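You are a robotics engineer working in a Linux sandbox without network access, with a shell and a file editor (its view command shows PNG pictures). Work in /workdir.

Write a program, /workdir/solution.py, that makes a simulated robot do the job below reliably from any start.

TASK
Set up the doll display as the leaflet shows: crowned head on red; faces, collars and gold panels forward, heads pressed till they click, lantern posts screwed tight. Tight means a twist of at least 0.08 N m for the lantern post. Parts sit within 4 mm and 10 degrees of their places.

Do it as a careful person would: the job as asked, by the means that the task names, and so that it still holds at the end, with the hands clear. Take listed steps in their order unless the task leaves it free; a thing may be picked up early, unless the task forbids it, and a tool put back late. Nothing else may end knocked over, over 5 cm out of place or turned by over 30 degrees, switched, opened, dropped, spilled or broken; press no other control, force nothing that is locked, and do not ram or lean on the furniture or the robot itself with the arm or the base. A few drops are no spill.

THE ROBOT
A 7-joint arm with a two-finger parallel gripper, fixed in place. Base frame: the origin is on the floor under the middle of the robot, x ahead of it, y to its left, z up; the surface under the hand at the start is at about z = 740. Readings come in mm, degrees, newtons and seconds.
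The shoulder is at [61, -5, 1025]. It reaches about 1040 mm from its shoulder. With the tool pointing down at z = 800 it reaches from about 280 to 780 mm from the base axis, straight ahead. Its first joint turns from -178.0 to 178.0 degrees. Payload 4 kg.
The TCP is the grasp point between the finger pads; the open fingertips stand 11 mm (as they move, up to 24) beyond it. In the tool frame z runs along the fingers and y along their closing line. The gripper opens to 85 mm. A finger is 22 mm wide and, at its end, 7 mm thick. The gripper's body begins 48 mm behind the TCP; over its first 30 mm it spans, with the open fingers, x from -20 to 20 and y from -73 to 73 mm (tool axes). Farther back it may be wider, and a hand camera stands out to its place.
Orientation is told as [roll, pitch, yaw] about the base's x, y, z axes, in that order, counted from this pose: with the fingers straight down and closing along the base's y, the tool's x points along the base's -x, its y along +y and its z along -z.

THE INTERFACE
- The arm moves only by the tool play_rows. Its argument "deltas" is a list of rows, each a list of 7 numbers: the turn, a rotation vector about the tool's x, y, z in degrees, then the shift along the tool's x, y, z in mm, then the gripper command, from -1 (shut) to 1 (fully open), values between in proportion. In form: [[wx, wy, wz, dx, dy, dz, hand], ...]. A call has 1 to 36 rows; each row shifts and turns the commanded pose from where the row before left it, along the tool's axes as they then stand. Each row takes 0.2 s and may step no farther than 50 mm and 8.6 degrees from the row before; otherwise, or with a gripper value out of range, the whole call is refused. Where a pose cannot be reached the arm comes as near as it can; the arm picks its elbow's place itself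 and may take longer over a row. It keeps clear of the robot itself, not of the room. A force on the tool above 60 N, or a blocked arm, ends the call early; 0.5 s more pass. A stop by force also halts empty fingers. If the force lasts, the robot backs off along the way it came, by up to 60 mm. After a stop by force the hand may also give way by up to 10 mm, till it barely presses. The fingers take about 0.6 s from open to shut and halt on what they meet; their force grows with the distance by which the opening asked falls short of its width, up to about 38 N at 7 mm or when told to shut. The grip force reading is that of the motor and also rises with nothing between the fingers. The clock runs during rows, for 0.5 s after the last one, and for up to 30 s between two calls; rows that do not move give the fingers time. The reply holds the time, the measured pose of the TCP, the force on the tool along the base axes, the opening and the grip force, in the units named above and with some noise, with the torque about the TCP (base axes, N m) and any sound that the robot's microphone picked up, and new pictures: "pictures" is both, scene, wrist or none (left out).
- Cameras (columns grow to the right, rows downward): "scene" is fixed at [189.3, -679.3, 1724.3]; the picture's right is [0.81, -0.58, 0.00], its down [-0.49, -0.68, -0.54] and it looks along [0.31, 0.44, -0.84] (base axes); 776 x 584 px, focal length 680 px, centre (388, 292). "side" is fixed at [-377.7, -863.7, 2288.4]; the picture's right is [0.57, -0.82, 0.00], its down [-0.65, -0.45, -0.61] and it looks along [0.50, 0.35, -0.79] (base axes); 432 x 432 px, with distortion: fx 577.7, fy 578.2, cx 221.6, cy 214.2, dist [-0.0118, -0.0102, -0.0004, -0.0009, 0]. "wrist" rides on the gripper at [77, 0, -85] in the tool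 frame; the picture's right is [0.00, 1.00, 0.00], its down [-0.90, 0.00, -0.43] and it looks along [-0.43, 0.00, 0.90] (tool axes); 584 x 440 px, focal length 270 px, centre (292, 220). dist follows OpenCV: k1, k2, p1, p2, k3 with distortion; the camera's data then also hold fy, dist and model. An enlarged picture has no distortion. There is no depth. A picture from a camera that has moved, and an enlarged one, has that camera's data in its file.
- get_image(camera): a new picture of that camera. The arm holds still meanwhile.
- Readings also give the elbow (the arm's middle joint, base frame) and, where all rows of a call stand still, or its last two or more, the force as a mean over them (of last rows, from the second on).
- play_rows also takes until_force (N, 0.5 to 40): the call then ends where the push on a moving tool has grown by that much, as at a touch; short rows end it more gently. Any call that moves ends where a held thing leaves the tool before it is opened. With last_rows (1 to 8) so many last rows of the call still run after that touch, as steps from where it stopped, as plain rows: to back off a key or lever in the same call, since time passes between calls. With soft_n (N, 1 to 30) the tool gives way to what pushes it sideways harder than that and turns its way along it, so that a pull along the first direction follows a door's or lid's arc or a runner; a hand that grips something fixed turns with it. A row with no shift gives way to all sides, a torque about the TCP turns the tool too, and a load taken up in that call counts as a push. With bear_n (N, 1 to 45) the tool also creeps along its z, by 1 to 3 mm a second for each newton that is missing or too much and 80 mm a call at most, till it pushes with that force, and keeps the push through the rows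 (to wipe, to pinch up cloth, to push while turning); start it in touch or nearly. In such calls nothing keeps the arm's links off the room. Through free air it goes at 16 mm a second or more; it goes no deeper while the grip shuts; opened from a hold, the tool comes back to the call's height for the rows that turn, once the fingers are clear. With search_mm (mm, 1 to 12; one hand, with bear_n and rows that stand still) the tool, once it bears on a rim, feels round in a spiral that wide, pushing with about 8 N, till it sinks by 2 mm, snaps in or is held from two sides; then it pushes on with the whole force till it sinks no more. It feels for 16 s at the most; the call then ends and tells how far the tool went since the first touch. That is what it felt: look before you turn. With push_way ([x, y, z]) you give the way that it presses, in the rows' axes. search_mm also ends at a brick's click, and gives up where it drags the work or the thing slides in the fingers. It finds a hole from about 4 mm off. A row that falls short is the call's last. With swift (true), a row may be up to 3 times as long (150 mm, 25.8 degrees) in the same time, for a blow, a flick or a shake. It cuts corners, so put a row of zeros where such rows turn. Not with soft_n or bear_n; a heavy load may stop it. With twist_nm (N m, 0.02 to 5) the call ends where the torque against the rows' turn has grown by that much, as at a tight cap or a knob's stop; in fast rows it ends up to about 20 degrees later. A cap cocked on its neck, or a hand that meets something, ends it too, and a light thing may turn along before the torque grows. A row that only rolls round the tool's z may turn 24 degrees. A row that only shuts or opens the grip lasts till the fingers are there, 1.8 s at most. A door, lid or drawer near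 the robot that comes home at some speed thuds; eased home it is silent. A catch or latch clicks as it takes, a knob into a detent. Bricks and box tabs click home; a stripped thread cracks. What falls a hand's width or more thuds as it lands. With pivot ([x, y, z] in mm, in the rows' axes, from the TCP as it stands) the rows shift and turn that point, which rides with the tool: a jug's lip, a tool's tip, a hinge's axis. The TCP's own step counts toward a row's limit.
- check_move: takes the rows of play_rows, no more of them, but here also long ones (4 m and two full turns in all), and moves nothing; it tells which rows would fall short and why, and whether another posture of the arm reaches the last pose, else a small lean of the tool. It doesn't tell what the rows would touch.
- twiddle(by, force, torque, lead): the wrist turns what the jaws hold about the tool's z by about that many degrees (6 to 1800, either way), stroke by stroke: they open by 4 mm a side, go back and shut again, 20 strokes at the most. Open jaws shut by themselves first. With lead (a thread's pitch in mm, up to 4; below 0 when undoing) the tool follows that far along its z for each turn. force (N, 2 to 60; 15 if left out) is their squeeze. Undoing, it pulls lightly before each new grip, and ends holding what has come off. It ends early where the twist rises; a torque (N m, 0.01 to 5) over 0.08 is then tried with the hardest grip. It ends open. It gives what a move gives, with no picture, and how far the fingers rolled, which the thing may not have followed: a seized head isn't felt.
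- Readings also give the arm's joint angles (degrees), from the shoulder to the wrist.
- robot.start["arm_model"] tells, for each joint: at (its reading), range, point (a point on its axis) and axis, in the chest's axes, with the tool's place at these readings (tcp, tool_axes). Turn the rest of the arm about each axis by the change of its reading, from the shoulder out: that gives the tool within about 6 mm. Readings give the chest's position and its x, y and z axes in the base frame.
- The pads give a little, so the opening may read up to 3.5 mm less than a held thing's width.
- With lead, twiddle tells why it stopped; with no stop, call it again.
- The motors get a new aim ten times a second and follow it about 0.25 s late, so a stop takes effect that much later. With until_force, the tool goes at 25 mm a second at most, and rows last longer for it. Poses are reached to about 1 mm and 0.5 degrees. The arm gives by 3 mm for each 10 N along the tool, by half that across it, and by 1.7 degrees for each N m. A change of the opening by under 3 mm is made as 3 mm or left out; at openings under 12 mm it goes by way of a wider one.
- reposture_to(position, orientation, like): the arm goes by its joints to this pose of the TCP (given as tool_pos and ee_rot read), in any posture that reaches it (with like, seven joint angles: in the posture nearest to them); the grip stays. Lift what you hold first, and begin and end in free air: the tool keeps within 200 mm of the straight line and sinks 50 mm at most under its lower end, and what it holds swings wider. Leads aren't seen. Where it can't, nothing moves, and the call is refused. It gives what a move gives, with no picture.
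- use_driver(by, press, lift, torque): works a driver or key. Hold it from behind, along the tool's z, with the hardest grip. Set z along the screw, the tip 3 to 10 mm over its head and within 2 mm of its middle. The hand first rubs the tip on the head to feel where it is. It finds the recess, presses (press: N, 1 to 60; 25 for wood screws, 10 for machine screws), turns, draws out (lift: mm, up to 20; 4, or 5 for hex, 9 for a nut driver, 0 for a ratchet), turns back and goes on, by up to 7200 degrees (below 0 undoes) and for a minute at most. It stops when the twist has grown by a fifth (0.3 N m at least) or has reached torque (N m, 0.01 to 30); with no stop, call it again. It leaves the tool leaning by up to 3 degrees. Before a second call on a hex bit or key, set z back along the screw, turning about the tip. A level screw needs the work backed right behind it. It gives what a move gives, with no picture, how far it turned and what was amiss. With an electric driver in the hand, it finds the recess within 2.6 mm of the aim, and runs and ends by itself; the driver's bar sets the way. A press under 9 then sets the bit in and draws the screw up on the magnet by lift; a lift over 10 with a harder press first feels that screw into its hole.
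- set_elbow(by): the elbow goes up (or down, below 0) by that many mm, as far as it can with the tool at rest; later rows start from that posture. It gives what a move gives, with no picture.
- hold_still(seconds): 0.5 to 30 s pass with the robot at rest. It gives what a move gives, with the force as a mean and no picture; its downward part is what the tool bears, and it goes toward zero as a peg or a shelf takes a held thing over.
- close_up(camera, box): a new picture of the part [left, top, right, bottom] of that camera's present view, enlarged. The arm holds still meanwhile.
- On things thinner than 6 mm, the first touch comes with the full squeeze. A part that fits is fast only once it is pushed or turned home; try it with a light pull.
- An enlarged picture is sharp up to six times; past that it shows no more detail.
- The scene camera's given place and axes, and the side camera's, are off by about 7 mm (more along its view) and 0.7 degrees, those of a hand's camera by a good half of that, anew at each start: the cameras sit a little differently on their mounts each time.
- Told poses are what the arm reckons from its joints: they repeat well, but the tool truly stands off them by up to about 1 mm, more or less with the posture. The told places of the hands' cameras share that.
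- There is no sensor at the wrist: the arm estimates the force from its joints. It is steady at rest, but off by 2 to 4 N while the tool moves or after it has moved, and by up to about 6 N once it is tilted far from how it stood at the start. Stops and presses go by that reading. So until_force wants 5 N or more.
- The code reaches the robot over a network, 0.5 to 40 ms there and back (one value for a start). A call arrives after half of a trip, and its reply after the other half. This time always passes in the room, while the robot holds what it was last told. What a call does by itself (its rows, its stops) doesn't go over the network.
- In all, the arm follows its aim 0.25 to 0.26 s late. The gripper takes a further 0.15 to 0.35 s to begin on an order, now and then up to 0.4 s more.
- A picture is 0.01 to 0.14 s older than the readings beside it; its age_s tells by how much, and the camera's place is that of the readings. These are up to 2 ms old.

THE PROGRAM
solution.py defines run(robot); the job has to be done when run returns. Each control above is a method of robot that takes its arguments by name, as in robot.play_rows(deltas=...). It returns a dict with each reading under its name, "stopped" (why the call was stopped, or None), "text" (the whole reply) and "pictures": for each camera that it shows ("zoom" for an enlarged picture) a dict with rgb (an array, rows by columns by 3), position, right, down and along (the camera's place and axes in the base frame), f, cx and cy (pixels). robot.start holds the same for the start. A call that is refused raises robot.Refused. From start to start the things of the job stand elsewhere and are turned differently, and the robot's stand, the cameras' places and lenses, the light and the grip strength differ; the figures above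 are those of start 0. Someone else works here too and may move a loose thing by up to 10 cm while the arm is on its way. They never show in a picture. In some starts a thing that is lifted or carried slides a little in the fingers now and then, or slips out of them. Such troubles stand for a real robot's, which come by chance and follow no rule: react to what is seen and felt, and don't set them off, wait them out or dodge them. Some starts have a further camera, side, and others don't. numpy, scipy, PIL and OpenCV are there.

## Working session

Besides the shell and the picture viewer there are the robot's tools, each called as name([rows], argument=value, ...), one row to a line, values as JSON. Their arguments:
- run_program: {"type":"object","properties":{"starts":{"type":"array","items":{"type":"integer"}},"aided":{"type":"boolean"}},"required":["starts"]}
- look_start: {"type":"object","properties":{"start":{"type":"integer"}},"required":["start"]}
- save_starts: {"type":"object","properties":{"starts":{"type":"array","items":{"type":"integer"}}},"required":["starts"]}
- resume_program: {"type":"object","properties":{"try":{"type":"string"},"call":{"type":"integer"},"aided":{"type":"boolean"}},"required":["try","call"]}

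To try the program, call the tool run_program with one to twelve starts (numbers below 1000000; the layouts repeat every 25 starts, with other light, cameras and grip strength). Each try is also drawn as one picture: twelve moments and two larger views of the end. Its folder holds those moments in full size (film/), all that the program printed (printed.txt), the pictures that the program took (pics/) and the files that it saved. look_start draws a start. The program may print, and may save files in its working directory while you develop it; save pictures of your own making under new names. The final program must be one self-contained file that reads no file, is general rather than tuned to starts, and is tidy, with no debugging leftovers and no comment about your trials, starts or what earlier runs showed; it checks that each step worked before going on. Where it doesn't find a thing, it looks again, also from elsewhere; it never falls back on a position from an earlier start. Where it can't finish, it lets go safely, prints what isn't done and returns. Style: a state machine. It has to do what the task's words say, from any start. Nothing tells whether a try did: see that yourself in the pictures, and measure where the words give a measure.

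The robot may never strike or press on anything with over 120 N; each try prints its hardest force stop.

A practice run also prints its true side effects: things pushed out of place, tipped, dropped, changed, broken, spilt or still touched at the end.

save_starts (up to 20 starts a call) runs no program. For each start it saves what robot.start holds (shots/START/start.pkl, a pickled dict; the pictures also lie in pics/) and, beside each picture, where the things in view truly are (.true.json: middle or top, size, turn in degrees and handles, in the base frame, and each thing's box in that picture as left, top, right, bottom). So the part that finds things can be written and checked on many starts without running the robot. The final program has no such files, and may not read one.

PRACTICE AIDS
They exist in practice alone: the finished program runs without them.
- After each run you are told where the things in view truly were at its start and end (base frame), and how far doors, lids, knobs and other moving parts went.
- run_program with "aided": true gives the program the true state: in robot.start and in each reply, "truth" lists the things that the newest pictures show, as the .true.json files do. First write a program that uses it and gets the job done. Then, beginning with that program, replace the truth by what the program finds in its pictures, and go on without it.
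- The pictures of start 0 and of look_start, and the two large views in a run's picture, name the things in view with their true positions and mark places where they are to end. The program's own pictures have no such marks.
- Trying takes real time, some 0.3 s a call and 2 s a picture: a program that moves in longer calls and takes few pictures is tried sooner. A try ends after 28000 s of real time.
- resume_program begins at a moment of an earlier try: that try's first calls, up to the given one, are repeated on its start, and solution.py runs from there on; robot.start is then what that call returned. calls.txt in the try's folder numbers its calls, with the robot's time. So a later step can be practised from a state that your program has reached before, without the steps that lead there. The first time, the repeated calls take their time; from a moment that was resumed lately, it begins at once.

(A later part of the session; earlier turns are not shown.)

```bash
cd /workdir; ls; ls src dev runs; wc -l src/* dev/*
```

```text
dev
pics
runs
shots
solution.py
src
start0
tmp
dev:
__pycache__
arm1.py
bundle.py
cal0.py
e1.py
e2.py
e3.py
e4.py
e5.py
e6.py
e7.py
e8.py
fake.py
fit1.py
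handov.py
kin0.py
leaf.py
lib0.py
m8.py
m_parts.py
m_plinth.py
m_tex.py
meas.py
mk.sh
reach.py
sheet.py
showlog.py
t1.py
t2.py
t3.py
util.py
w0.py
x1.py

runs:
003_start0
004_start0
005_start0
006_start0
007_start0
008_start0
009_start0
010_start0
011_start0
012_start0
013_start0

src:
a_geometry.py
b_parts.py
d_arm.py
e_plan.py
    259 src/a_geometry.py
    221 src/b_parts.py
    117 src/d_arm.py
    179 src/e_plan.py
      0 dev/__pycache__
     76 dev/arm1.py
     40 dev/bundle.py
     27 dev/cal0.py
     23 dev/e1.py
     26 dev/e2.py
     28 dev/e3.py
     24 dev/e4.py
     28 dev/e5.py
     11 dev/e6.py
     15 dev/e7.py
     12 dev/e8.py
     23 dev/fake.py
     36 dev/fit1.py
     21 dev/handov.py
     30 dev/kin0.py
     18 dev/leaf.py
     50 dev/lib0.py
     11 dev/m8.py
     52 dev/m_parts.py
     16 dev/m_plinth.py
     33 dev/m_tex.py
     46 dev/meas.py
      1 dev/mk.sh
     22 dev/reach.py
     13 dev/sheet.py
      5 dev/showlog.py
     11 dev/t1.py
     14 dev/t2.py
     22 dev/t3.py
     12 dev/util.py
     13 dev/w0.py
     41 dev/x1.py
   1576 totalwc: dev/__pycache__: Is a directory
```

```bash
cd /workdir; cat src/a_geometry.py src/b_parts.py
```

```text
"""Sets up the doll display as the leaflet shows.

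All parts are found by fitting their models to pictures of the hand camera.
Lengths are in mm and angles in degrees; a pose is a 4 x 4 matrix in the base frame.
"""
import itertools
from dataclasses import dataclass, replace

import cv2
import numpy as np
from scipy import ndimage
from scipy.optimize import least_squares
from scipy.spatial.transform import Rotation

TABLE_Z = 740.0
UP = np.array([0.0, 0.0, 1.0])


# ---------------------------------------------------------------------------- poses

def turn(axis, degrees):
    """The pose that turns about a coordinate axis."""
    c, s = np.cos(np.radians(degrees)), np.sin(np.radians(degrees))
    i, j = {"x": (1, 2), "y": (2, 0), "z": (0, 1)}[axis]
    pose = np.eye(4)
    pose[i, i], pose[i, j], pose[j, i], pose[j, j] = c, -s, s, c
    return pose


def shift(x, y=0.0, z=0.0):
    pose = np.eye(4)
    pose[:3, 3] = x, y, z
    return pose


def motion(step):
    """The pose of a shift (step[:3]) and a rotation vector (step[3:])."""
    pose = shift(*step[:3])
    pose[:3, :3] = Rotation.from_rotvec(step[3:], degrees=True).as_matrix()
    return pose


def nudged(pose, step):
    """The pose shifted along, and turned in place about, the base axes."""
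    out = pose.copy()
    out[:3, :3] = motion(step)[:3, :3] @ pose[:3, :3]
    out[:3, 3] += step[:3]
    return out


def difference(pose, origin):
    """The step with which nudged() takes origin to pose."""
    rotation = Rotation.from_matrix(pose[:3, :3] @ origin[:3, :3].T)
    return np.r_[pose[:3, 3] - origin[:3, 3], rotation.as_rotvec(degrees=True)]


def inverse(pose):
    return np.linalg.inv(pose)


def apply(pose, points):
    return np.asarray(points, float) @ pose[:3, :3].T + pose[:3, 3]


def unit(vectors):
    return vectors / np.maximum(np.linalg.norm(vectors, axis=-1, keepdims=True), 1e-9)


def angle_between(a, b):
    return np.degrees(np.arccos(np.clip(unit(a) @ unit(b), -1, 1)))


def heading(vector):
    return np.degrees(np.arctan2(vector[1], vector[0]))


def lean(pose):
    return angle_between(pose[:3, 2], UP)


def wrap(degrees, period=360.0):
    return (degrees + period / 2) % period - period / 2


# ---------------------------------------------------------------------------- solids

def outline(corners, spacing=2.0, closed=True):
    """Points along a polygon, clear of its corners, and their tangents."""
    corners = np.asarray(corners, float)
    ends = np.roll(corners, -1, axis=0)
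    points, tangents = [], []
    for a, b in list(zip(corners, ends))[:None if closed else -1]:
        count = int(np.clip(np.linalg.norm(b - a) / spacing, 5, 40))
        points.append(a + np.outer(np.arange(1, count + 1) / (count + 1), b - a))
        tangents.append(np.tile(unit(b - a), (count, 1)))
    return np.vstack(points), np.vstack(tangents)


def rectangle(width, depth, pose):
    return outline(apply(pose, [(x * width / 2, y * depth / 2, 0) for x, y in ((-1, -1), (1, -1), (1, 1), (-1, 1))]))


def circle(radius, pose):
    angles = np.linspace(0, 2 * np.pi, int(np.clip(4 * radius, 24, 60)), endpoint=False)
    spokes = np.c_[np.cos(angles), np.sin(angles), 0 * angles]
    return apply(pose, radius * spokes), np.cross(UP, spokes) @ pose[:3, :3].T


class Box:
    """A block that stands on the origin of its pose."""

    def __init__(self, size, material, pose=np.eye(4), crisp=True):
        self.half = np.asarray(size, float) / 2
        self.material, self.crisp = material, crisp
        self.pose = pose @ shift(0, 0, self.half[2])
        self.local = inverse(self.pose)
        self.centre, self.radius = self.pose[:3, 3], np.linalg.norm(self.half)

    def contains(self, points):
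        return (np.abs(apply(self.local, points)) < self.half - 0.3).all(axis=-1)

    def surface(self, spacing):
        """Rows of point, normal and area; and the material of each row."""
        rows = []
        for k in range(3):
            i, j = (k + 1) % 3, (k + 2) % 3
            counts = np.ceil(2 * self.half / spacing).astype(int)
            u, v = np.meshgrid(*[((np.arange(counts[n]) + 0.5) / counts[n] * 2 - 1) * self.half[n] for n in (i, j)])
            for side in (-1, 1):
                face = np.zeros((u.size, 7))
                face[:, i], face[:, j], face[:, k], face[:, 3 + k] = u.ravel(), v.ravel(), side * self.half[k], side
                face[:, 6] = 4 * self.half[i] * self.half[j] / u.size
                rows.append(face)
        rows = np.vstack(rows)
        rows[:, :3], rows[:, 3:6] = apply(self.pose, rows[:, :3]), rows[:, 3:6] @ self.pose[:3, :3].T
        return rows, [self.material] * len(rows)

    def edges(self, eye):
        x, y, z = self.half
        lines = [rectangle(2 * x, 2 * y, self.pose @ shift(0, 0, h)) for h in (-z, z)]
        return lines + [outline(apply(self.pose, [(i, j, -z), (i, j, z)]), closed=False) for i in (-x, x) for j in (-y, y)]


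class Lathe:
    """A solid of revolution. Each row of its profile, from the bottom up, is a radius, a height
    and the material of the band that begins there."""

    def __init__(self, profile, pose=np.eye(4), crisp=True):
        self.corners = np.array([row[:2] for row in profile], float)
        self.materials = [row[2] for row in profile[:-1]]
        self.pose, self.local, self.crisp = pose, inverse(pose), crisp
        along = unit(np.diff(self.corners, axis=0))
        self.normals = np.c_[along[:, 1], -along[:, 0]]
        low, high = self.corners[:, 1].min(), self.corners[:, 1].max()
        self.centre = apply(pose, [0, 0, (low + high) / 2])
        self.radius = np.hypot(self.corners[:, 0].max(), (high - low) / 2)
        self.rim = self.bands(2.0)

    def contains(self, points):
        local = apply(self.local, points)
        return np.hypot(local[..., 0], local[..., 1]) + 0.3 < np.interp(
            local[..., 2], self.corners[:, 1] + np.linspace(0.3, -0.3, len(self.corners)) * (self.corners[:, 0] == 0),
            self.corners[:, 0], left=0, right=0)

    def bands(self, spacing):
        """Rows of radius, height, normal (two columns), length and band along the profile."""
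        rows = []
        for k, (a, b) in enumerate(zip(self.corners, self.corners[1:])):
            length = np.linalg.norm(b - a)
            count = int(np.ceil(length / spacing))
            rows += [[*(a + (b - a) * (n + 0.5) / count), *self.normals[k], length / count, k] for n in range(count)]
        return np.array(rows)

    def surface(self, spacing):
        rows, materials = [], []
        for r, z, out, up, length, band in self.bands(spacing):
            count = int(np.ceil(2 * np.pi * r / spacing))
            angles = (np.arange(count) + z) * 2 * np.pi / count
            c, s, one = np.cos(angles), np.sin(angles), np.ones(count)
            rows.append(np.c_[r * c, r * s, z * one, out * c, out * s, up * one, 2 * np.pi * r * length / count * one])
            materials += [self.materials[int(band)]] * count
        rows = np.vstack(rows)
        rows[:, :3], rows[:, 3:6] = apply(self.pose, rows[:, :3]), rows[:, 3:6] @ self.pose[:3, :3].T
        return rows, materials

    def edges(self, eye):
        """The sharp rings, and the limb as it is seen from the eye."""
        sharp = np.sum(self.normals[1:] * self.normals[:-1], axis=1) < 0.9
        lines = [circle(r, self.pose @ shift(0, 0, z)) for r, z in self.corners[1:-1][sharp]]
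        eye = apply(self.local, eye)
        angles = np.linspace(0, 2 * np.pi, 61)[:, None]
        r, z, out, up = self.rim[:, :4].T
        c, s, one = np.cos(angles), np.sin(angles), np.ones_like(angles)
        grid = np.stack([r * c, r * s, z * one, out * c, out * s, up * one], axis=-1)
        facing = np.sum(grid[..., 3:] * (eye - grid[..., :3]), axis=-1)
        smooth = np.sum(self.rim[1:, 2:4] * self.rim[:-1, 2:4], axis=1) >= 0.9
        for a, b, allowed in ((np.s_[:-1], np.s_[1:], True), (np.s_[:, :-1], np.s_[:, 1:], smooth)):
            crossing = (facing[a] * facing[b] < 0) & allowed
            share = (facing[a][crossing] / (facing[a] - facing[b])[crossing])[:, None]
            limb = grid[a][crossing] * (1 - share) + grid[b][crossing] * share
            tangents = unit(np.cross(limb[:, 3:], eye - limb[:, :3]))
            lines.append((apply(self.pose, limb[:, :3]), tangents @ self.pose[:3, :3].T))
        return lines


def rod(radius, height, material, pose=np.eye(4), chamfer=0.01, crisp=True):
    return Lathe([(0, 0, material), (radius, 0, material), (radius, height - chamfer, material),
                  (radius - chamfer, height, material), (0, height, material)], pose, crisp)


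def arc(radius, half_height, centre, low, high, material, count=14):
    """The profile of a spheroid between two heights."""
    angles = np.linspace(*np.arcsin(np.clip((np.array([low, high]) - centre) / half_height, -1, 1)), count + 1)
    return [(round(radius * np.cos(a), 6), centre + half_height * np.sin(a), material) for a in angles]


class Shape:
    """A rigid thing: solids, printed or cut lines (marks), and a paint that overrides materials."""

    def __init__(self, solids, marks=(), paint=None):
        self.solids, self.marks, self.paint = solids, list(marks), paint
        self.sampled = {}
        points = self.surface(4.0)[0]
        self.bounds = np.array([points.min(axis=0), points.max(axis=0)])

    def hides(self, points, eye):
        """Which points have this shape between them and the eye (all in the shape's frame)."""
        hidden = np.zeros(len(points), bool)
        rays, lengths = unit(eye - points), np.linalg.norm(eye - points, axis=1)
        for solid in self.solids:
            nearest = np.sum((solid.centre - points) * rays, axis=1)
            miss = np.linalg.norm(points + nearest[:, None] * rays - solid.centre, axis=1)
            near = ~hidden & (miss < solid.radius) & (nearest > -solid.radius)
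            if near.any():
                first = np.maximum(nearest[near] - solid.radius, 0.8)
                last = np.minimum(nearest[near] + solid.radius, lengths[near])
                steps = first[:, None] + np.outer(last - first, np.linspace(0, 1, 40) ** 1.3)
                hidden[near] = solid.contains(points[near, None] + steps[..., None] * rays[near, None]).any(axis=1)
        return hidden

    def edges(self, eye):
        """The points and tangents of the edges that show from the eye."""
        lines = self.marks + [line for solid in self.solids if solid.crisp for line in solid.edges(eye)]
        points, tangents = (np.vstack(column) for column in zip(*lines))
        shown = ~self.hides(points, eye)
        return points[shown], tangents[shown]

    def surface(self, spacing):
        """Points, normals, areas and materials of the outer surface."""
        if spacing not in self.sampled:
            patches = [solid.surface(spacing) for solid in self.solids]
            rows = np.vstack([patch[0] for patch in patches])
            materials = np.array(sum((patch[1] for patch in patches), []), object)
            outer = ~np.any([solid.contains(rows[:, :3] + 0.8 * rows[:, 3:6]) for solid in self.solids], axis=0)
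            rows, materials = rows[outer], materials[outer]
            if self.paint:
                self.paint(*rows[:, :3].T, materials)
            self.sampled[spacing] = rows[:, :3], rows[:, 3:6], rows[:, 6], materials
        return self.sampled[spacing]


# ---------------------------------------------------------------------------- the kit
# A part's origin is the middle of the face that it is seated on; z is up and -y is its front.

def bearing(x, y):
    """The angle round a part, counted from its front."""
    return np.degrees(np.arctan2(x, -y))


def curve(points):
    points = np.asarray(points, float)
    return points, unit(np.gradient(points, axis=0))


def around(radius, angle, z):
    """The points at these radii, bearings and heights."""
    radius, angle, z = np.broadcast_arrays(radius, np.radians(angle), z)
    return np.c_[radius * np.sin(angle), -radius * np.cos(angle), z]


def bore(radius, chamfer, height):
    """The marks of a chamfered round hole through a part."""
    return [circle(r, shift(0, 0, z)) for r, z in ((radius + chamfer, 0), (radius + chamfer, height))]


def square_bore(width, height):
    return [rectangle(width, width, shift(0, 0, z)) for z in (0, height)]


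def tub_shape():
    def paint(x, y, z, material):
        material[np.hypot(x, y) < 4.2] = "any"

    hoops = [circle(14 + 3 * z / 26, shift(0, 0, z)) for z in (4.7, 6.3, 18.7, 20.3)]
    wall = Lathe([(0, 0, "wood"), (14, 0, "wood"), (17, 26, "wood"), (0, 26, "wood")])
    return Shape([wall], bore(4.2, 1.05, 26) + hoops, paint)


def post_shape():
    return Shape([Lathe([(0, 0, "black"), (12.35, 0, "black"), (12.35, 7.5, "black"), (9.15, 13.7, "black"),
                         (6.7, 13.7, "black"), (6.7, 58, "gold"), (10.8, 64, "gold"), (2.85, 64, "gold"),
                         (2.85, 82.9, "gold"), (2.05, 83.7, "gold"), (0, 83.7, "gold")])])


def mat_shape():
    def paint(x, y, z, material):
        material[(abs(y) > 23.7) | (np.maximum(abs(x), abs(y)) < 4.5)] = "any"

    return Shape([Box((69.6, 47.6, 13.7), "rush")], square_bore(8.85, 13.7), paint)


def body_shape(cloth):
    def girth(z):
        return 25.9 * np.sqrt(1 - ((z - 14) / 31) ** 2)

    def collar(angle):
        return 27.5 + 14 * abs(angle) / 87

    def paint(x, y, z, material):
        angle = bearing(x, y)
        robe = material == cloth
        material[robe & (abs(angle) < 45) & (z < 22)] = "any"
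        material[robe & (abs(angle) < 87) & (abs(z - collar(angle) + 3.7) < 1.2)] = "gold"
        material[robe & (abs(angle) < 87) & (abs(z - collar(angle)) < 1.2)] = "white"
        material[np.maximum(abs(x), abs(y)) < 4.3] = "any"

    heights = np.linspace(16, 41, 22)
    seams = [curve(around(girth(heights) + 0.3, angle + np.degrees(side / girth(heights)), heights))
             for angle in (-150, -90, 90, 150) for side in (-0.55, 0.55)]
    robe = Lathe([(0, 0, "any")] + arc(25.9, 23, 14, 0, 14, cloth, 5)[:-1] + arc(25.9, 31, 14, 14, 42.9, cloth)[:-1]
                 + [(9.3, 43.2, "wood"), (0, 43.2, "wood")])
    return Shape([robe], square_bore(8.55, 43.2) + seams, paint)


def head_shape(headgear, nape):
    """nape is the height at which the hair ends behind."""
    def girth(z):
        return np.sqrt(14.7 ** 2 - (z - 15.8) ** 2)

    def paint(x, y, z, material):
        material[(material == "black") & (z < np.where(abs(bearing(x, y)) < 62, 21.7, nape))] = "white"

    heights = np.linspace(nape + 1, 21, 14)
    hairline = [curve(around(girth(heights), side, heights)) for side in (-62, 62)]
    hairline += [curve(around(girth(21.7), np.linspace(-58, 58, 24), 21.7))]
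    if nape > 4:
        hairline += [curve(around(girth(nape), np.linspace(66, 294, 36), nape))]
    neck = Lathe([(0, -13.5, "wood"), (3.2, -13.5, "wood"), (4, -12.5, "wood"), (4, 0, "white"), (8, 0, "white"),
                  (8, 3.2, "white"), (0, 3.2, "white")])
    return Shape([neck, Lathe(arc(14.7, 14.7, 15.8, 1.1, 30.5, "black", 20))] + headgear, hairline, paint)


def crown():
    spikes = rod(7.5, 7, "any", shift(0, 0, 35.2), crisp=False)
    return [Lathe([(0, 29, "gold"), (6.2, 29, "gold"), (8.75, 35.2, "gold"), (0, 35.2, "gold")]), spikes]


def cap():
    tail = Box((7, 2.2, 19), "black", shift(0, 5, 33.4))
    return [Lathe([(0, 29, "black"), (7, 29, "black"), (5.3, 36, "black"), (0, 36, "black")]), tail]


def globe_shape():
    def paint(x, y, z, material):
        material[np.hypot(x, y) < 4] = "any"

    paper = Lathe([(0, 0, "white")] + arc(21, 21, 17, 0, 34, "white") + [(0, 34, "white")])
    return Shape([paper], bore(3.35, 1.05, 34), paint)


def tree_shape(leaves):
    return Shape([rod(3.9, 31, "bark"), Lathe(arc(20, 20, 49.5, 29.5, 69.5, leaves, 20))])


def panel_shape():
    def paint(x, y, z, material):
        material[(y < -2.8) & (abs(x) < 37) & (abs(z - 62.2) < 58)] = "gilt"

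    return Shape([Box((81.7, 5.8, 124.5), "black")], paint=paint)


STUDS = [shift(x, -8) for x in (-133, 133)]
DOWELS = [shift(x, -60) for x in (-82, 82)]
PEGS = [shift(x, 8) for x in (-42, 42)]
SLOTS = [shift(-87.75, 56.05) @ turn("z", 20), shift(0, 72), shift(87.75, 56.05) @ turn("z", -20)]
BLOCK_HOLES = [shift(x, y, 20) for x in (-30, 30) for y in (-30, 30)]
RACK_SLOTS = [shift(0, y, 4) for y in (-50, 0, 50)]


def plinth_shape():
    """The origin is the middle of the felt."""
    def paint(x, y, z, material):
        material[(abs(z) < 0.1) & (abs(x) < 154) & (abs(y) < 84)] = "felt"

    solids = [Box((320, 180, 24), "black", shift(0, 0, -24), crisp=False)]
    solids += [rod(3, 11.6, "gold", stud, 0.9) for stud in STUDS] + [rod(4, 9.2, "wood", dowel, 0.7) for dowel in DOWELS]
    solids += [Box((8.4, 8.4, 30), "wood", peg) for peg in PEGS] + [Box((90, 16, 15.3), "black", slot) for slot in SLOTS]
    return Shape(solids, [rectangle(308, 168.2, np.eye(4))], paint)


@dataclass(frozen=True)
class Grip:
    """A way to pinch a part across its axis."""
    height: float
    width: float
    depths: tuple                  # how far the fingertips may pass the axis, the best first
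    yaws: tuple = ()               # of the tool about the part's axis; any if none is given
    pitches: tuple = (0, 135)      # the least and the most between the tool's axis and the part's


@dataclass(eq=False)
class Kind:
    name: str
    shape: Shape
    count: int = 1
    period: float = 0              # the turn after which it looks the same; 0 if it is round
    grips: tuple = ()
    lead: float = 0                # how far above its seat it meets what holds it
    rests: tuple = (np.eye(4),)    # how it can lie on a flat top, the usual way first


@dataclass(eq=False)
class Thing:
    kind: Kind
    pose: np.ndarray
    seat: np.ndarray = None        # its place in the plinth's frame, once it is there

    @property
    def centre(self):
        return apply(self.pose, self.kind.shape.bounds.mean(axis=0))


def lying(tilt, height, radius, roll=0.0):
    """A part tipped by an angle, with its axis this radius above the top at this height on it."""
    return shift(0, 0, radius) @ turn("x", tilt) @ shift(0, 0, -height) @ turn("z", roll)


def body_kind(name, cloth):
    return Kind(name, body_shape(cloth), 1, 360, (Grip(14, 51.8, (10, 7)),), 18.5,
                (np.eye(4), lying(180, 21.6, 21.6), lying(90, 14, 25.9)))


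def head_kind(name, shape):
    return Kind(name, shape, 1, 360, (Grip(15.8, 29.4, (12, 8, 5)),), 13.5, (lying(90, 15.8, 14.7, 90),))


def tree_kind(name, leaves):
    return Kind(name, tree_shape(leaves), 1, 0, (Grip(49.5, 40, (15, 10, 6)),), 16.8, (np.eye(4), lying(71, 49.5, 20)))


PLINTH = Kind("plinth", plinth_shape(), 1, 360, rests=(shift(0, 0, 24),))
BLOCK = Kind("block", Shape([Box((110, 110, 20), "wood")], [circle(4.45, hole) for hole in BLOCK_HOLES]), 1, 90)
RACK = Kind("rack", Shape([Box((106.6, 136.3, 26), "wood")]), 1, 180)
TUB = Kind("tub", tub_shape(), 2, 0, (Grip(24, 34, (18, 14, 10, 6)),), 9.2,
           (np.eye(4), lying(180, 13, 13), lying(83.4, 13, 15.4)))
POST = Kind("lantern post", post_shape(), 2, 0,
            (Grip(63, 21.6, (10, 6), pitches=(0, 40)), Grip(38, 13.4, (10, 6, 4, 2), pitches=(32, 135))), 11.6,
            (lying(91.3, 38, 11.5), np.eye(4)))
MAT = Kind("mat", mat_shape(), 2, 180,
           (Grip(7, 47.6, (4.5, 2, 0, -2), (0, 180)), Grip(7, 69.6, (4.5, 2, 0, -2), (90, 270))), 32,
           (np.eye(4), lying(90, 6.85, 23.8)))
BLUE_BODY, RED_BODY = body_kind("blue body", "blue"), body_kind("red body", "red")
CAPPED_HEAD = head_kind("capped head", head_shape(cap(), 9.7))
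CROWNED_HEAD = head_kind("crowned head", head_shape(crown(), 3.2))
GLOBE = Kind("lantern globe", globe_shape(), 2, 0, (Grip(17, 42, (13, 10, 7)),), 19.7, (np.eye(4), lying(90, 17, 21)))
GREEN_TREE, PINK_TREE = tree_kind("green tree", "green"), tree_kind("pink tree", "pink")
PANEL = Kind("screen panel", panel_shape(), 3, 360,
             (Grip(108, 5.8, (10,), (0, 180)), Grip(108, 81.7, (8, 0), (90, 270))), 15,
             (lying(90, 62, 2.9), lying(-90, 62, 2.9)))

# The leaflet's steps: each kind with its places on the plinth.
STEPS = [
    [(TUB, seat) for seat in DOWELS] + [(POST, seat) for seat in STUDS],
    [(MAT, seat) for seat in PEGS],
    [(kind, shift(0, 0, 13.7) @ seat) for kind, seat in zip((BLUE_BODY, RED_BODY), PEGS)],
    [(kind, shift(0, 0, 56.9) @ seat) for kind, seat in zip((CAPPED_HEAD, CROWNED_HEAD), PEGS)],
    [(GLOBE, shift(0, 0, 64) @ seat) for seat in STUDS]
    + [(kind, shift(0, 0, 9.2) @ seat) for kind, seat in zip((GREEN_TREE, PINK_TREE), DOWELS)],
    [(PANEL, seat) for seat in SLOTS],
]
```

```bash
cd /workdir; cat src/d_arm.py src/e_plan.py
```

```text
# ---------------------------------------------------------------------------- the arm
# A posture holds the joints 1, 2, 4, 5, 6 and 7, with the elbow in the arm's upright plane.

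SHOULDER = np.array([60.0, 0.0, 1024.7])
UPPER_ARM, FOREARM, WRIST = 420.8, 314.3, 309.5
LIMITS = np.array([[-110, 0, 20, -125, 14, -160], [130, 110, 138, 125, 108, 160]], float)
FULL_GAP = 85.0
FLIP = turn("y", 180)
CAMERA = shift(77, 0, -85) @ turn("y", -25.52) @ turn("z", 90)


class Trouble(Exception):
    """A step did not go as it should."""


def tool_at(point, yaw, pitch=0.0):
    """The tool's pose; with a positive pitch the fingers swing toward the camera's side."""
    return shift(*point) @ turn("z", yaw) @ turn("y", pitch) @ FLIP


def raised(pose, height):
    return shift(0, 0, height) @ pose


def posture(pose):
    """The posture that gives this pose of the tool, or comes nearest to it."""
    wrist = pose[:3, 3] - WRIST * pose[:3, 2] - SHOULDER
    span = np.clip(np.linalg.norm(wrist), UPPER_ARM - FOREARM + 1, UPPER_ARM + FOREARM - 1e-3)
    swing = heading(wrist)
    elbow = np.degrees(np.arccos((span ** 2 - UPPER_ARM ** 2 - FOREARM ** 2) / (2 * UPPER_ARM * FOREARM)))
    lift = np.degrees(np.arctan2(np.hypot(*wrist[:2]), wrist[2])
                      - np.arccos((UPPER_ARM ** 2 + span ** 2 - FOREARM ** 2) / (2 * UPPER_ARM * span)))
    hand = turn("y", -lift - elbow) @ turn("z", -swing) @ pose
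    return np.array([swing, lift, elbow, -heading(hand[:2, 2]), np.degrees(np.arccos(np.clip(hand[2, 2], -1, 1))),
                     -heading([hand[2, 0], -hand[2, 1]])])


def tool_pose(q):
    return (shift(*SHOULDER) @ turn("z", q[0]) @ turn("y", q[1]) @ shift(0, 0, UPPER_ARM) @ turn("y", q[2])
            @ shift(0, 0, FOREARM) @ turn("z", -q[3]) @ turn("y", q[4]) @ turn("z", 180 - q[5]) @ shift(0, 0, WRIST))


def strain(pose):
    """How near a pose comes to the joints' limits; infinite beyond them."""
    share = np.abs(2 * (posture(pose) - LIMITS[0]) / (LIMITS[1] - LIMITS[0]) - 1)
    return np.inf if share.max() > 1 else np.sum(share[2:] ** 4)


def fingertip(gap):
    """How far the fingertips stand beyond the TCP."""
    return np.sqrt(57.15 ** 2 - (37.6 - (FULL_GAP - gap) / 2) ** 2) - 32


def hand_boxes(gap):
    """The hand as boxes (low and high corner) in the tool's frame; all are mirrored in y."""
    y, z = gap / 2, fingertip(gap)
    return np.array([[(-11, y, z - 38), (11, y + 7.5, z)],
                     [(-13, y + 4, z - 38), (13, y + 14, z - 9)],
                     [(-20, y + 2, z - 58), (20, y + 33, z - 37)],
                     [(-22, 0, -105), (22, 62 + gap / 6, z - 52)],
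                     [(-64, 0, -140), (46, 44, -78)],
                     [(46, 0, -125), (106, 20, -74)],
                     [(40, 0, -205), (92, 53, -130)],
                     [(-58, 0, -370), (58, 58, -130)]], float)


class Arm:
    """Moves the robot by poses, and keeps its latest readings."""

    def __init__(self, robot):
        self.robot, self.opening = robot, FULL_GAP
        self.read(robot.start)
        self.aim = self.pose

    def read(self, reply):
        self.reply, self.gap, self.joints = reply, reply["finger_gap"], np.array(reply["joint angles"])
        self.pose = shift(*reply["tool_pos"])
        self.pose[:3, :3] = Rotation.from_euler("xyz", reply["ee_rot"], degrees=True).as_matrix() @ FLIP[:3, :3]

    def follow(self, path, stride=48.0, sweep=8.4, rest=0, **options):
        """Goes straight from pose to pose. False if a force or a twist ended the move early."""
        rows, at, hand = [], self.aim, float(2 * self.opening / FULL_GAP - 1)
        for pose in path:
            step = difference(pose, at)
            count = int(max(np.linalg.norm(step[:3]) / stride, np.linalg.norm(step[3:]) / sweep)) + 1
            for _ in range(count):
                local = step.reshape(2, 3)[::-1] @ at[:3, :3] / count
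                rows.append(local.ravel().tolist() + [hand])
                at = nudged(at, step / count)
        rows += [[0.0] * 6 + [hand]] * rest
        for first in range(0, len(rows), 36):
            self.read(self.robot.play_rows(deltas=rows[first:first + 36], **options))
            short = any(key.startswith("out of reach") for key in self.reply)
            if short or self.reply["stopped"]:
                self.aim = self.pose
                if short:
                    raise Trouble("a pose was out of reach")
                return False
        # The robot does not tell its commanded pose, so the one kept here is drawn toward the readings.
        self.aim = nudged(at, (1.0 if "bear_n" in options else 0.25) * difference(self.pose, at))
        return True

    def go(self, pose, **options):
        return self.follow([pose], **options)

    def set_fingers(self, gap):
        self.opening = min(gap, FULL_GAP)
        self.follow([], rest=1)

    def reposture(self, pose):
        """Goes to a pose by the joints, into its plain posture."""
        orientation = Rotation.from_matrix((pose @ FLIP)[:3, :3]).as_euler("xyz", degrees=True)
        self.read(self.robot.reposture_to(position=pose[:3, 3].tolist(), orientation=orientation.tolist(),
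                                          like=np.insert(posture(pose), 2, 0).tolist()))
        self.aim = self.pose


# ---------------------------------------------------------------------------- planning

NEAR = 1.5          # the least room between the fingers and anything else, at a part
FREE = 14.0         # the least room on the way
APPROACH = 55.0     # the height from which a part is approached, and to which the hand withdraws
HOVER = 16.0        # how far above its holder a part is looked at


class Obstacles:
    """The table and the surfaces of things."""

    def __init__(self, things):
        clouds = [apply(thing.pose, thing.kind.shape.surface(4.0)[0]) for thing in things]
        self.points = np.vstack(clouds).astype(np.float32)

    def room(self, pose, boxes, table=True):
        """The distance between boxes at a pose and the nearest obstacle, up to 30 mm."""
        reach = np.abs(boxes[:, :, 1]).max(axis=1)
        spans = np.stack([boxes[:, :, 0], np.c_[-reach, reach], boxes[:, :, 2]], axis=-1)
        middle, half = apply(pose, spans.mean(axis=1)), (spans[:, 1] - spans[:, 0]) / 2 @ np.abs(pose[:3, :3].T)
        low, high = (middle - half).min(axis=0), (middle + half).max(axis=0)
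        near = self.points[self.points[:, 2] > low[2] - 30]
        near = near[(near[:, 0] > low[0] - 30) & (near[:, 0] < high[0] + 30)
                    & (near[:, 1] > low[1] - 30) & (near[:, 1] < high[1] + 30)]
        x, y, z = apply(inverse(pose), near).T
        y = np.abs(y)
        room = min(30.0, low[2] - TABLE_Z) if table else 30.0
        for (x0, y0, z0), (x1, y1, z1) in boxes:
            across = y - y1 if y0 <= 0 else np.maximum(y0 - y, y - y1)
            distance = np.maximum(np.maximum(np.maximum(x0 - x, x - x1), np.maximum(z0 - z, z - z1)), across)
            room = distance.min(initial=room)
        return room

    def room_above(self, pose, gap, height):
        """The least room for the hand between a pose and a height above it."""
        boxes, room = hand_boxes(gap), np.inf
        for rise in np.linspace(0, height, int(height / 12) + 2):
            room = min(room, self.room(raised(pose, rise), boxes))
            if room < NEAR:
                break
        return room


def swing(start, end, density=1):
    """The poses on the way between two postures, a row apart or closer."""
    a, b = posture(start), posture(end)
    coarse = [tool_pose(q) for q in np.linspace(a, b, 7)]
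    steps = np.array([difference(p, q) for p, q in zip(coarse, coarse[1:])])
    rows = 6 * max(np.linalg.norm(steps[:, :3], axis=1).max() / 46, np.linalg.norm(steps[:, 3:], axis=1).max() / 8)
    return [tool_pose(q) for q in np.linspace(a, b, density * int(rows + 1) + 1)[1:]]


def route(start, end, obstacles, gap, load=None):
    """A free way between two poses of the tool; load is a held part with its pose in the tool's frame."""
    boxes = hand_boxes(gap)

    def room(pose):
        hand = obstacles.room(pose, boxes)
        return hand if load is None else min(hand, obstacles.room(pose @ load.pose, load.kind.shape.bounds[None]))

    def ways_out(pose):
        """Ways from a pose into free air: straight up, then by drawing the arm in."""
        ways, least = [], min(room(pose) - 0.5, NEAR)
        for height in range(0, 201, 20):
            top = raised(pose, height)
            if height and (np.isinf(strain(top)) or room(top) < least):
                break
            if room(top) >= FREE:
                ways.append([top] if height else [])
        ways = ways[:2] + ways[3::2]
        for way in ways[:2] + ways[-1:]:
            last = (way or [pose])[-1]
            q = posture(last)
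            for share in (0.35, 0.7, 1.0):
                path = swing(last, tool_pose(q + share * (np.array([q[0], 10, 80, 0, 90, q[5]]) - q)))
                if min(map(room, path)) >= FREE:
                    ways.append(way + path)
        return [[pose] + way for way in ways]

    def length(path):
        return sum(np.linalg.norm(p[:3, 3] - q[:3, 3]) for p, q in zip(path, path[1:]))

    pairs = list(itertools.product(ways_out(start), ways_out(end)))
    for out, back in sorted(pairs, key=lambda pair: length(pair[0]) + length(pair[1])):
        if all(room(pose) >= FREE for pose in swing(out[-1], back[-1], 2)):
            return out[1:] + swing(out[-1], back[-1]) + back[-2::-1]
    raise Trouble("there is no free way")


@dataclass
class Grasp:
    grip: Grip
    yaw: float
    pitch: float
    depth: float = 0.0

    @property
    def pose(self):
        """The tool in the part's frame."""
        line = tool_at((0, 0, self.grip.height), self.yaw, self.pitch)
        return line @ shift(0, 0, self.depth - fingertip(self.grip.width))


@dataclass
class Transfer:
    grasp: Grasp
    goal: np.ndarray
    gaps: tuple        # the fingers' openings before the part is taken and after it is set down
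    cost: float


def grasps(kind, pose):
    """The grasps of a part at this pose in which the fingers close about level and point downward."""
    up = pose[2, :3]
    level = heading(up) if np.hypot(up[0], up[1]) > 0.1 else 0.0
    for grip in kind.grips:
        for yaw in grip.yaws or level + np.arange(0, 360, 15):
            if abs(turn("z", yaw)[:3, 1] @ up) < 0.2:
                for pitch in np.arange(-135, 136, 7.5):
                    grasp = Grasp(grip, yaw, pitch, grip.depths[0])
                    if grip.pitches[0] <= abs(pitch) <= grip.pitches[1] and grasp.pose[:3, 2] @ up < -0.4:
                        yield grasp


def awkwardness(tool, rise):
    """What speaks against working at this pose of the tool, and rising from it."""
    return max(strain(tool), strain(raised(tool, rise))) + ((180 - lean(tool)) / 35) ** 2


def stance(thing, grasp, obstacles):
    """The best opening of the fingers round a part, and the room that they have then."""
    tool, own = thing.pose @ grasp.pose, Obstacles([thing])
    if obstacles.room(tool, hand_boxes(grasp.grip.width)) < NEAR or own.room(tool, hand_boxes(grasp.grip.width + 4)) < 0:
        return 0.0, 0.0
    options = []
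    for gap in sorted({min(grasp.grip.width + slack, FULL_GAP) for slack in (7, 13, 22)}):
        room = own.room_above(tool, gap, APPROACH)
        if room >= NEAR:
            rest = obstacles.room_above(tool, gap, APPROACH)
            options.append((min(room, rest + 0.01 * room), gap))
    room, gap = max(options, default=(0.0, 0.0))
    return gap, room


def plan_transfer(thing, goals, others):
    """The best way to take a part and set it at one of these poses in one grasp, if there is any."""
    kind, obstacles, options = thing.kind, Obstacles(others), []
    for grasp in grasps(kind, thing.pose):
        cost = awkwardness(thing.pose @ grasp.pose, APPROACH) + kind.grips.index(grasp.grip)
        if np.isfinite(cost):
            for goal in goals:
                tool = goal @ grasp.pose
                if abs(tool[2, 1]) < 0.3 and tool[2, 2] < -0.4:
                    options.append((cost + awkwardness(tool, APPROACH), grasp, goal))
    best, stances = None, {}
    for cost, grasp, goal in sorted(options, key=lambda option: option[0]):
        if cost > (best.cost if best else 1e9) - 0.3:
            break
        for rank, depth in enumerate(grasp.grip.depths):
            deep, ends = replace(grasp, depth=depth), []
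            for pose in (thing.pose, goal):
                key = (pose @ deep.pose).round(1).tobytes()
                if key not in stances:
                    stances[key] = stance(Thing(kind, pose), deep, obstacles)
                if stances[key][1] < NEAR:
                    break
                ends.append(stances[key])
            else:
                total = cost + 0.3 * rank + sum(2 / room - 0.18 for _, room in ends)
                if best is None or total < best.cost:
                    best = Transfer(deep, goal, (ends[0][0], ends[1][0]), total)
    return best


def alike(kind, pose):
    """The poses in which a part looks the same."""
    return [pose @ turn("z", angle) for angle in np.arange(0, 360, kind.period or 15)]
```

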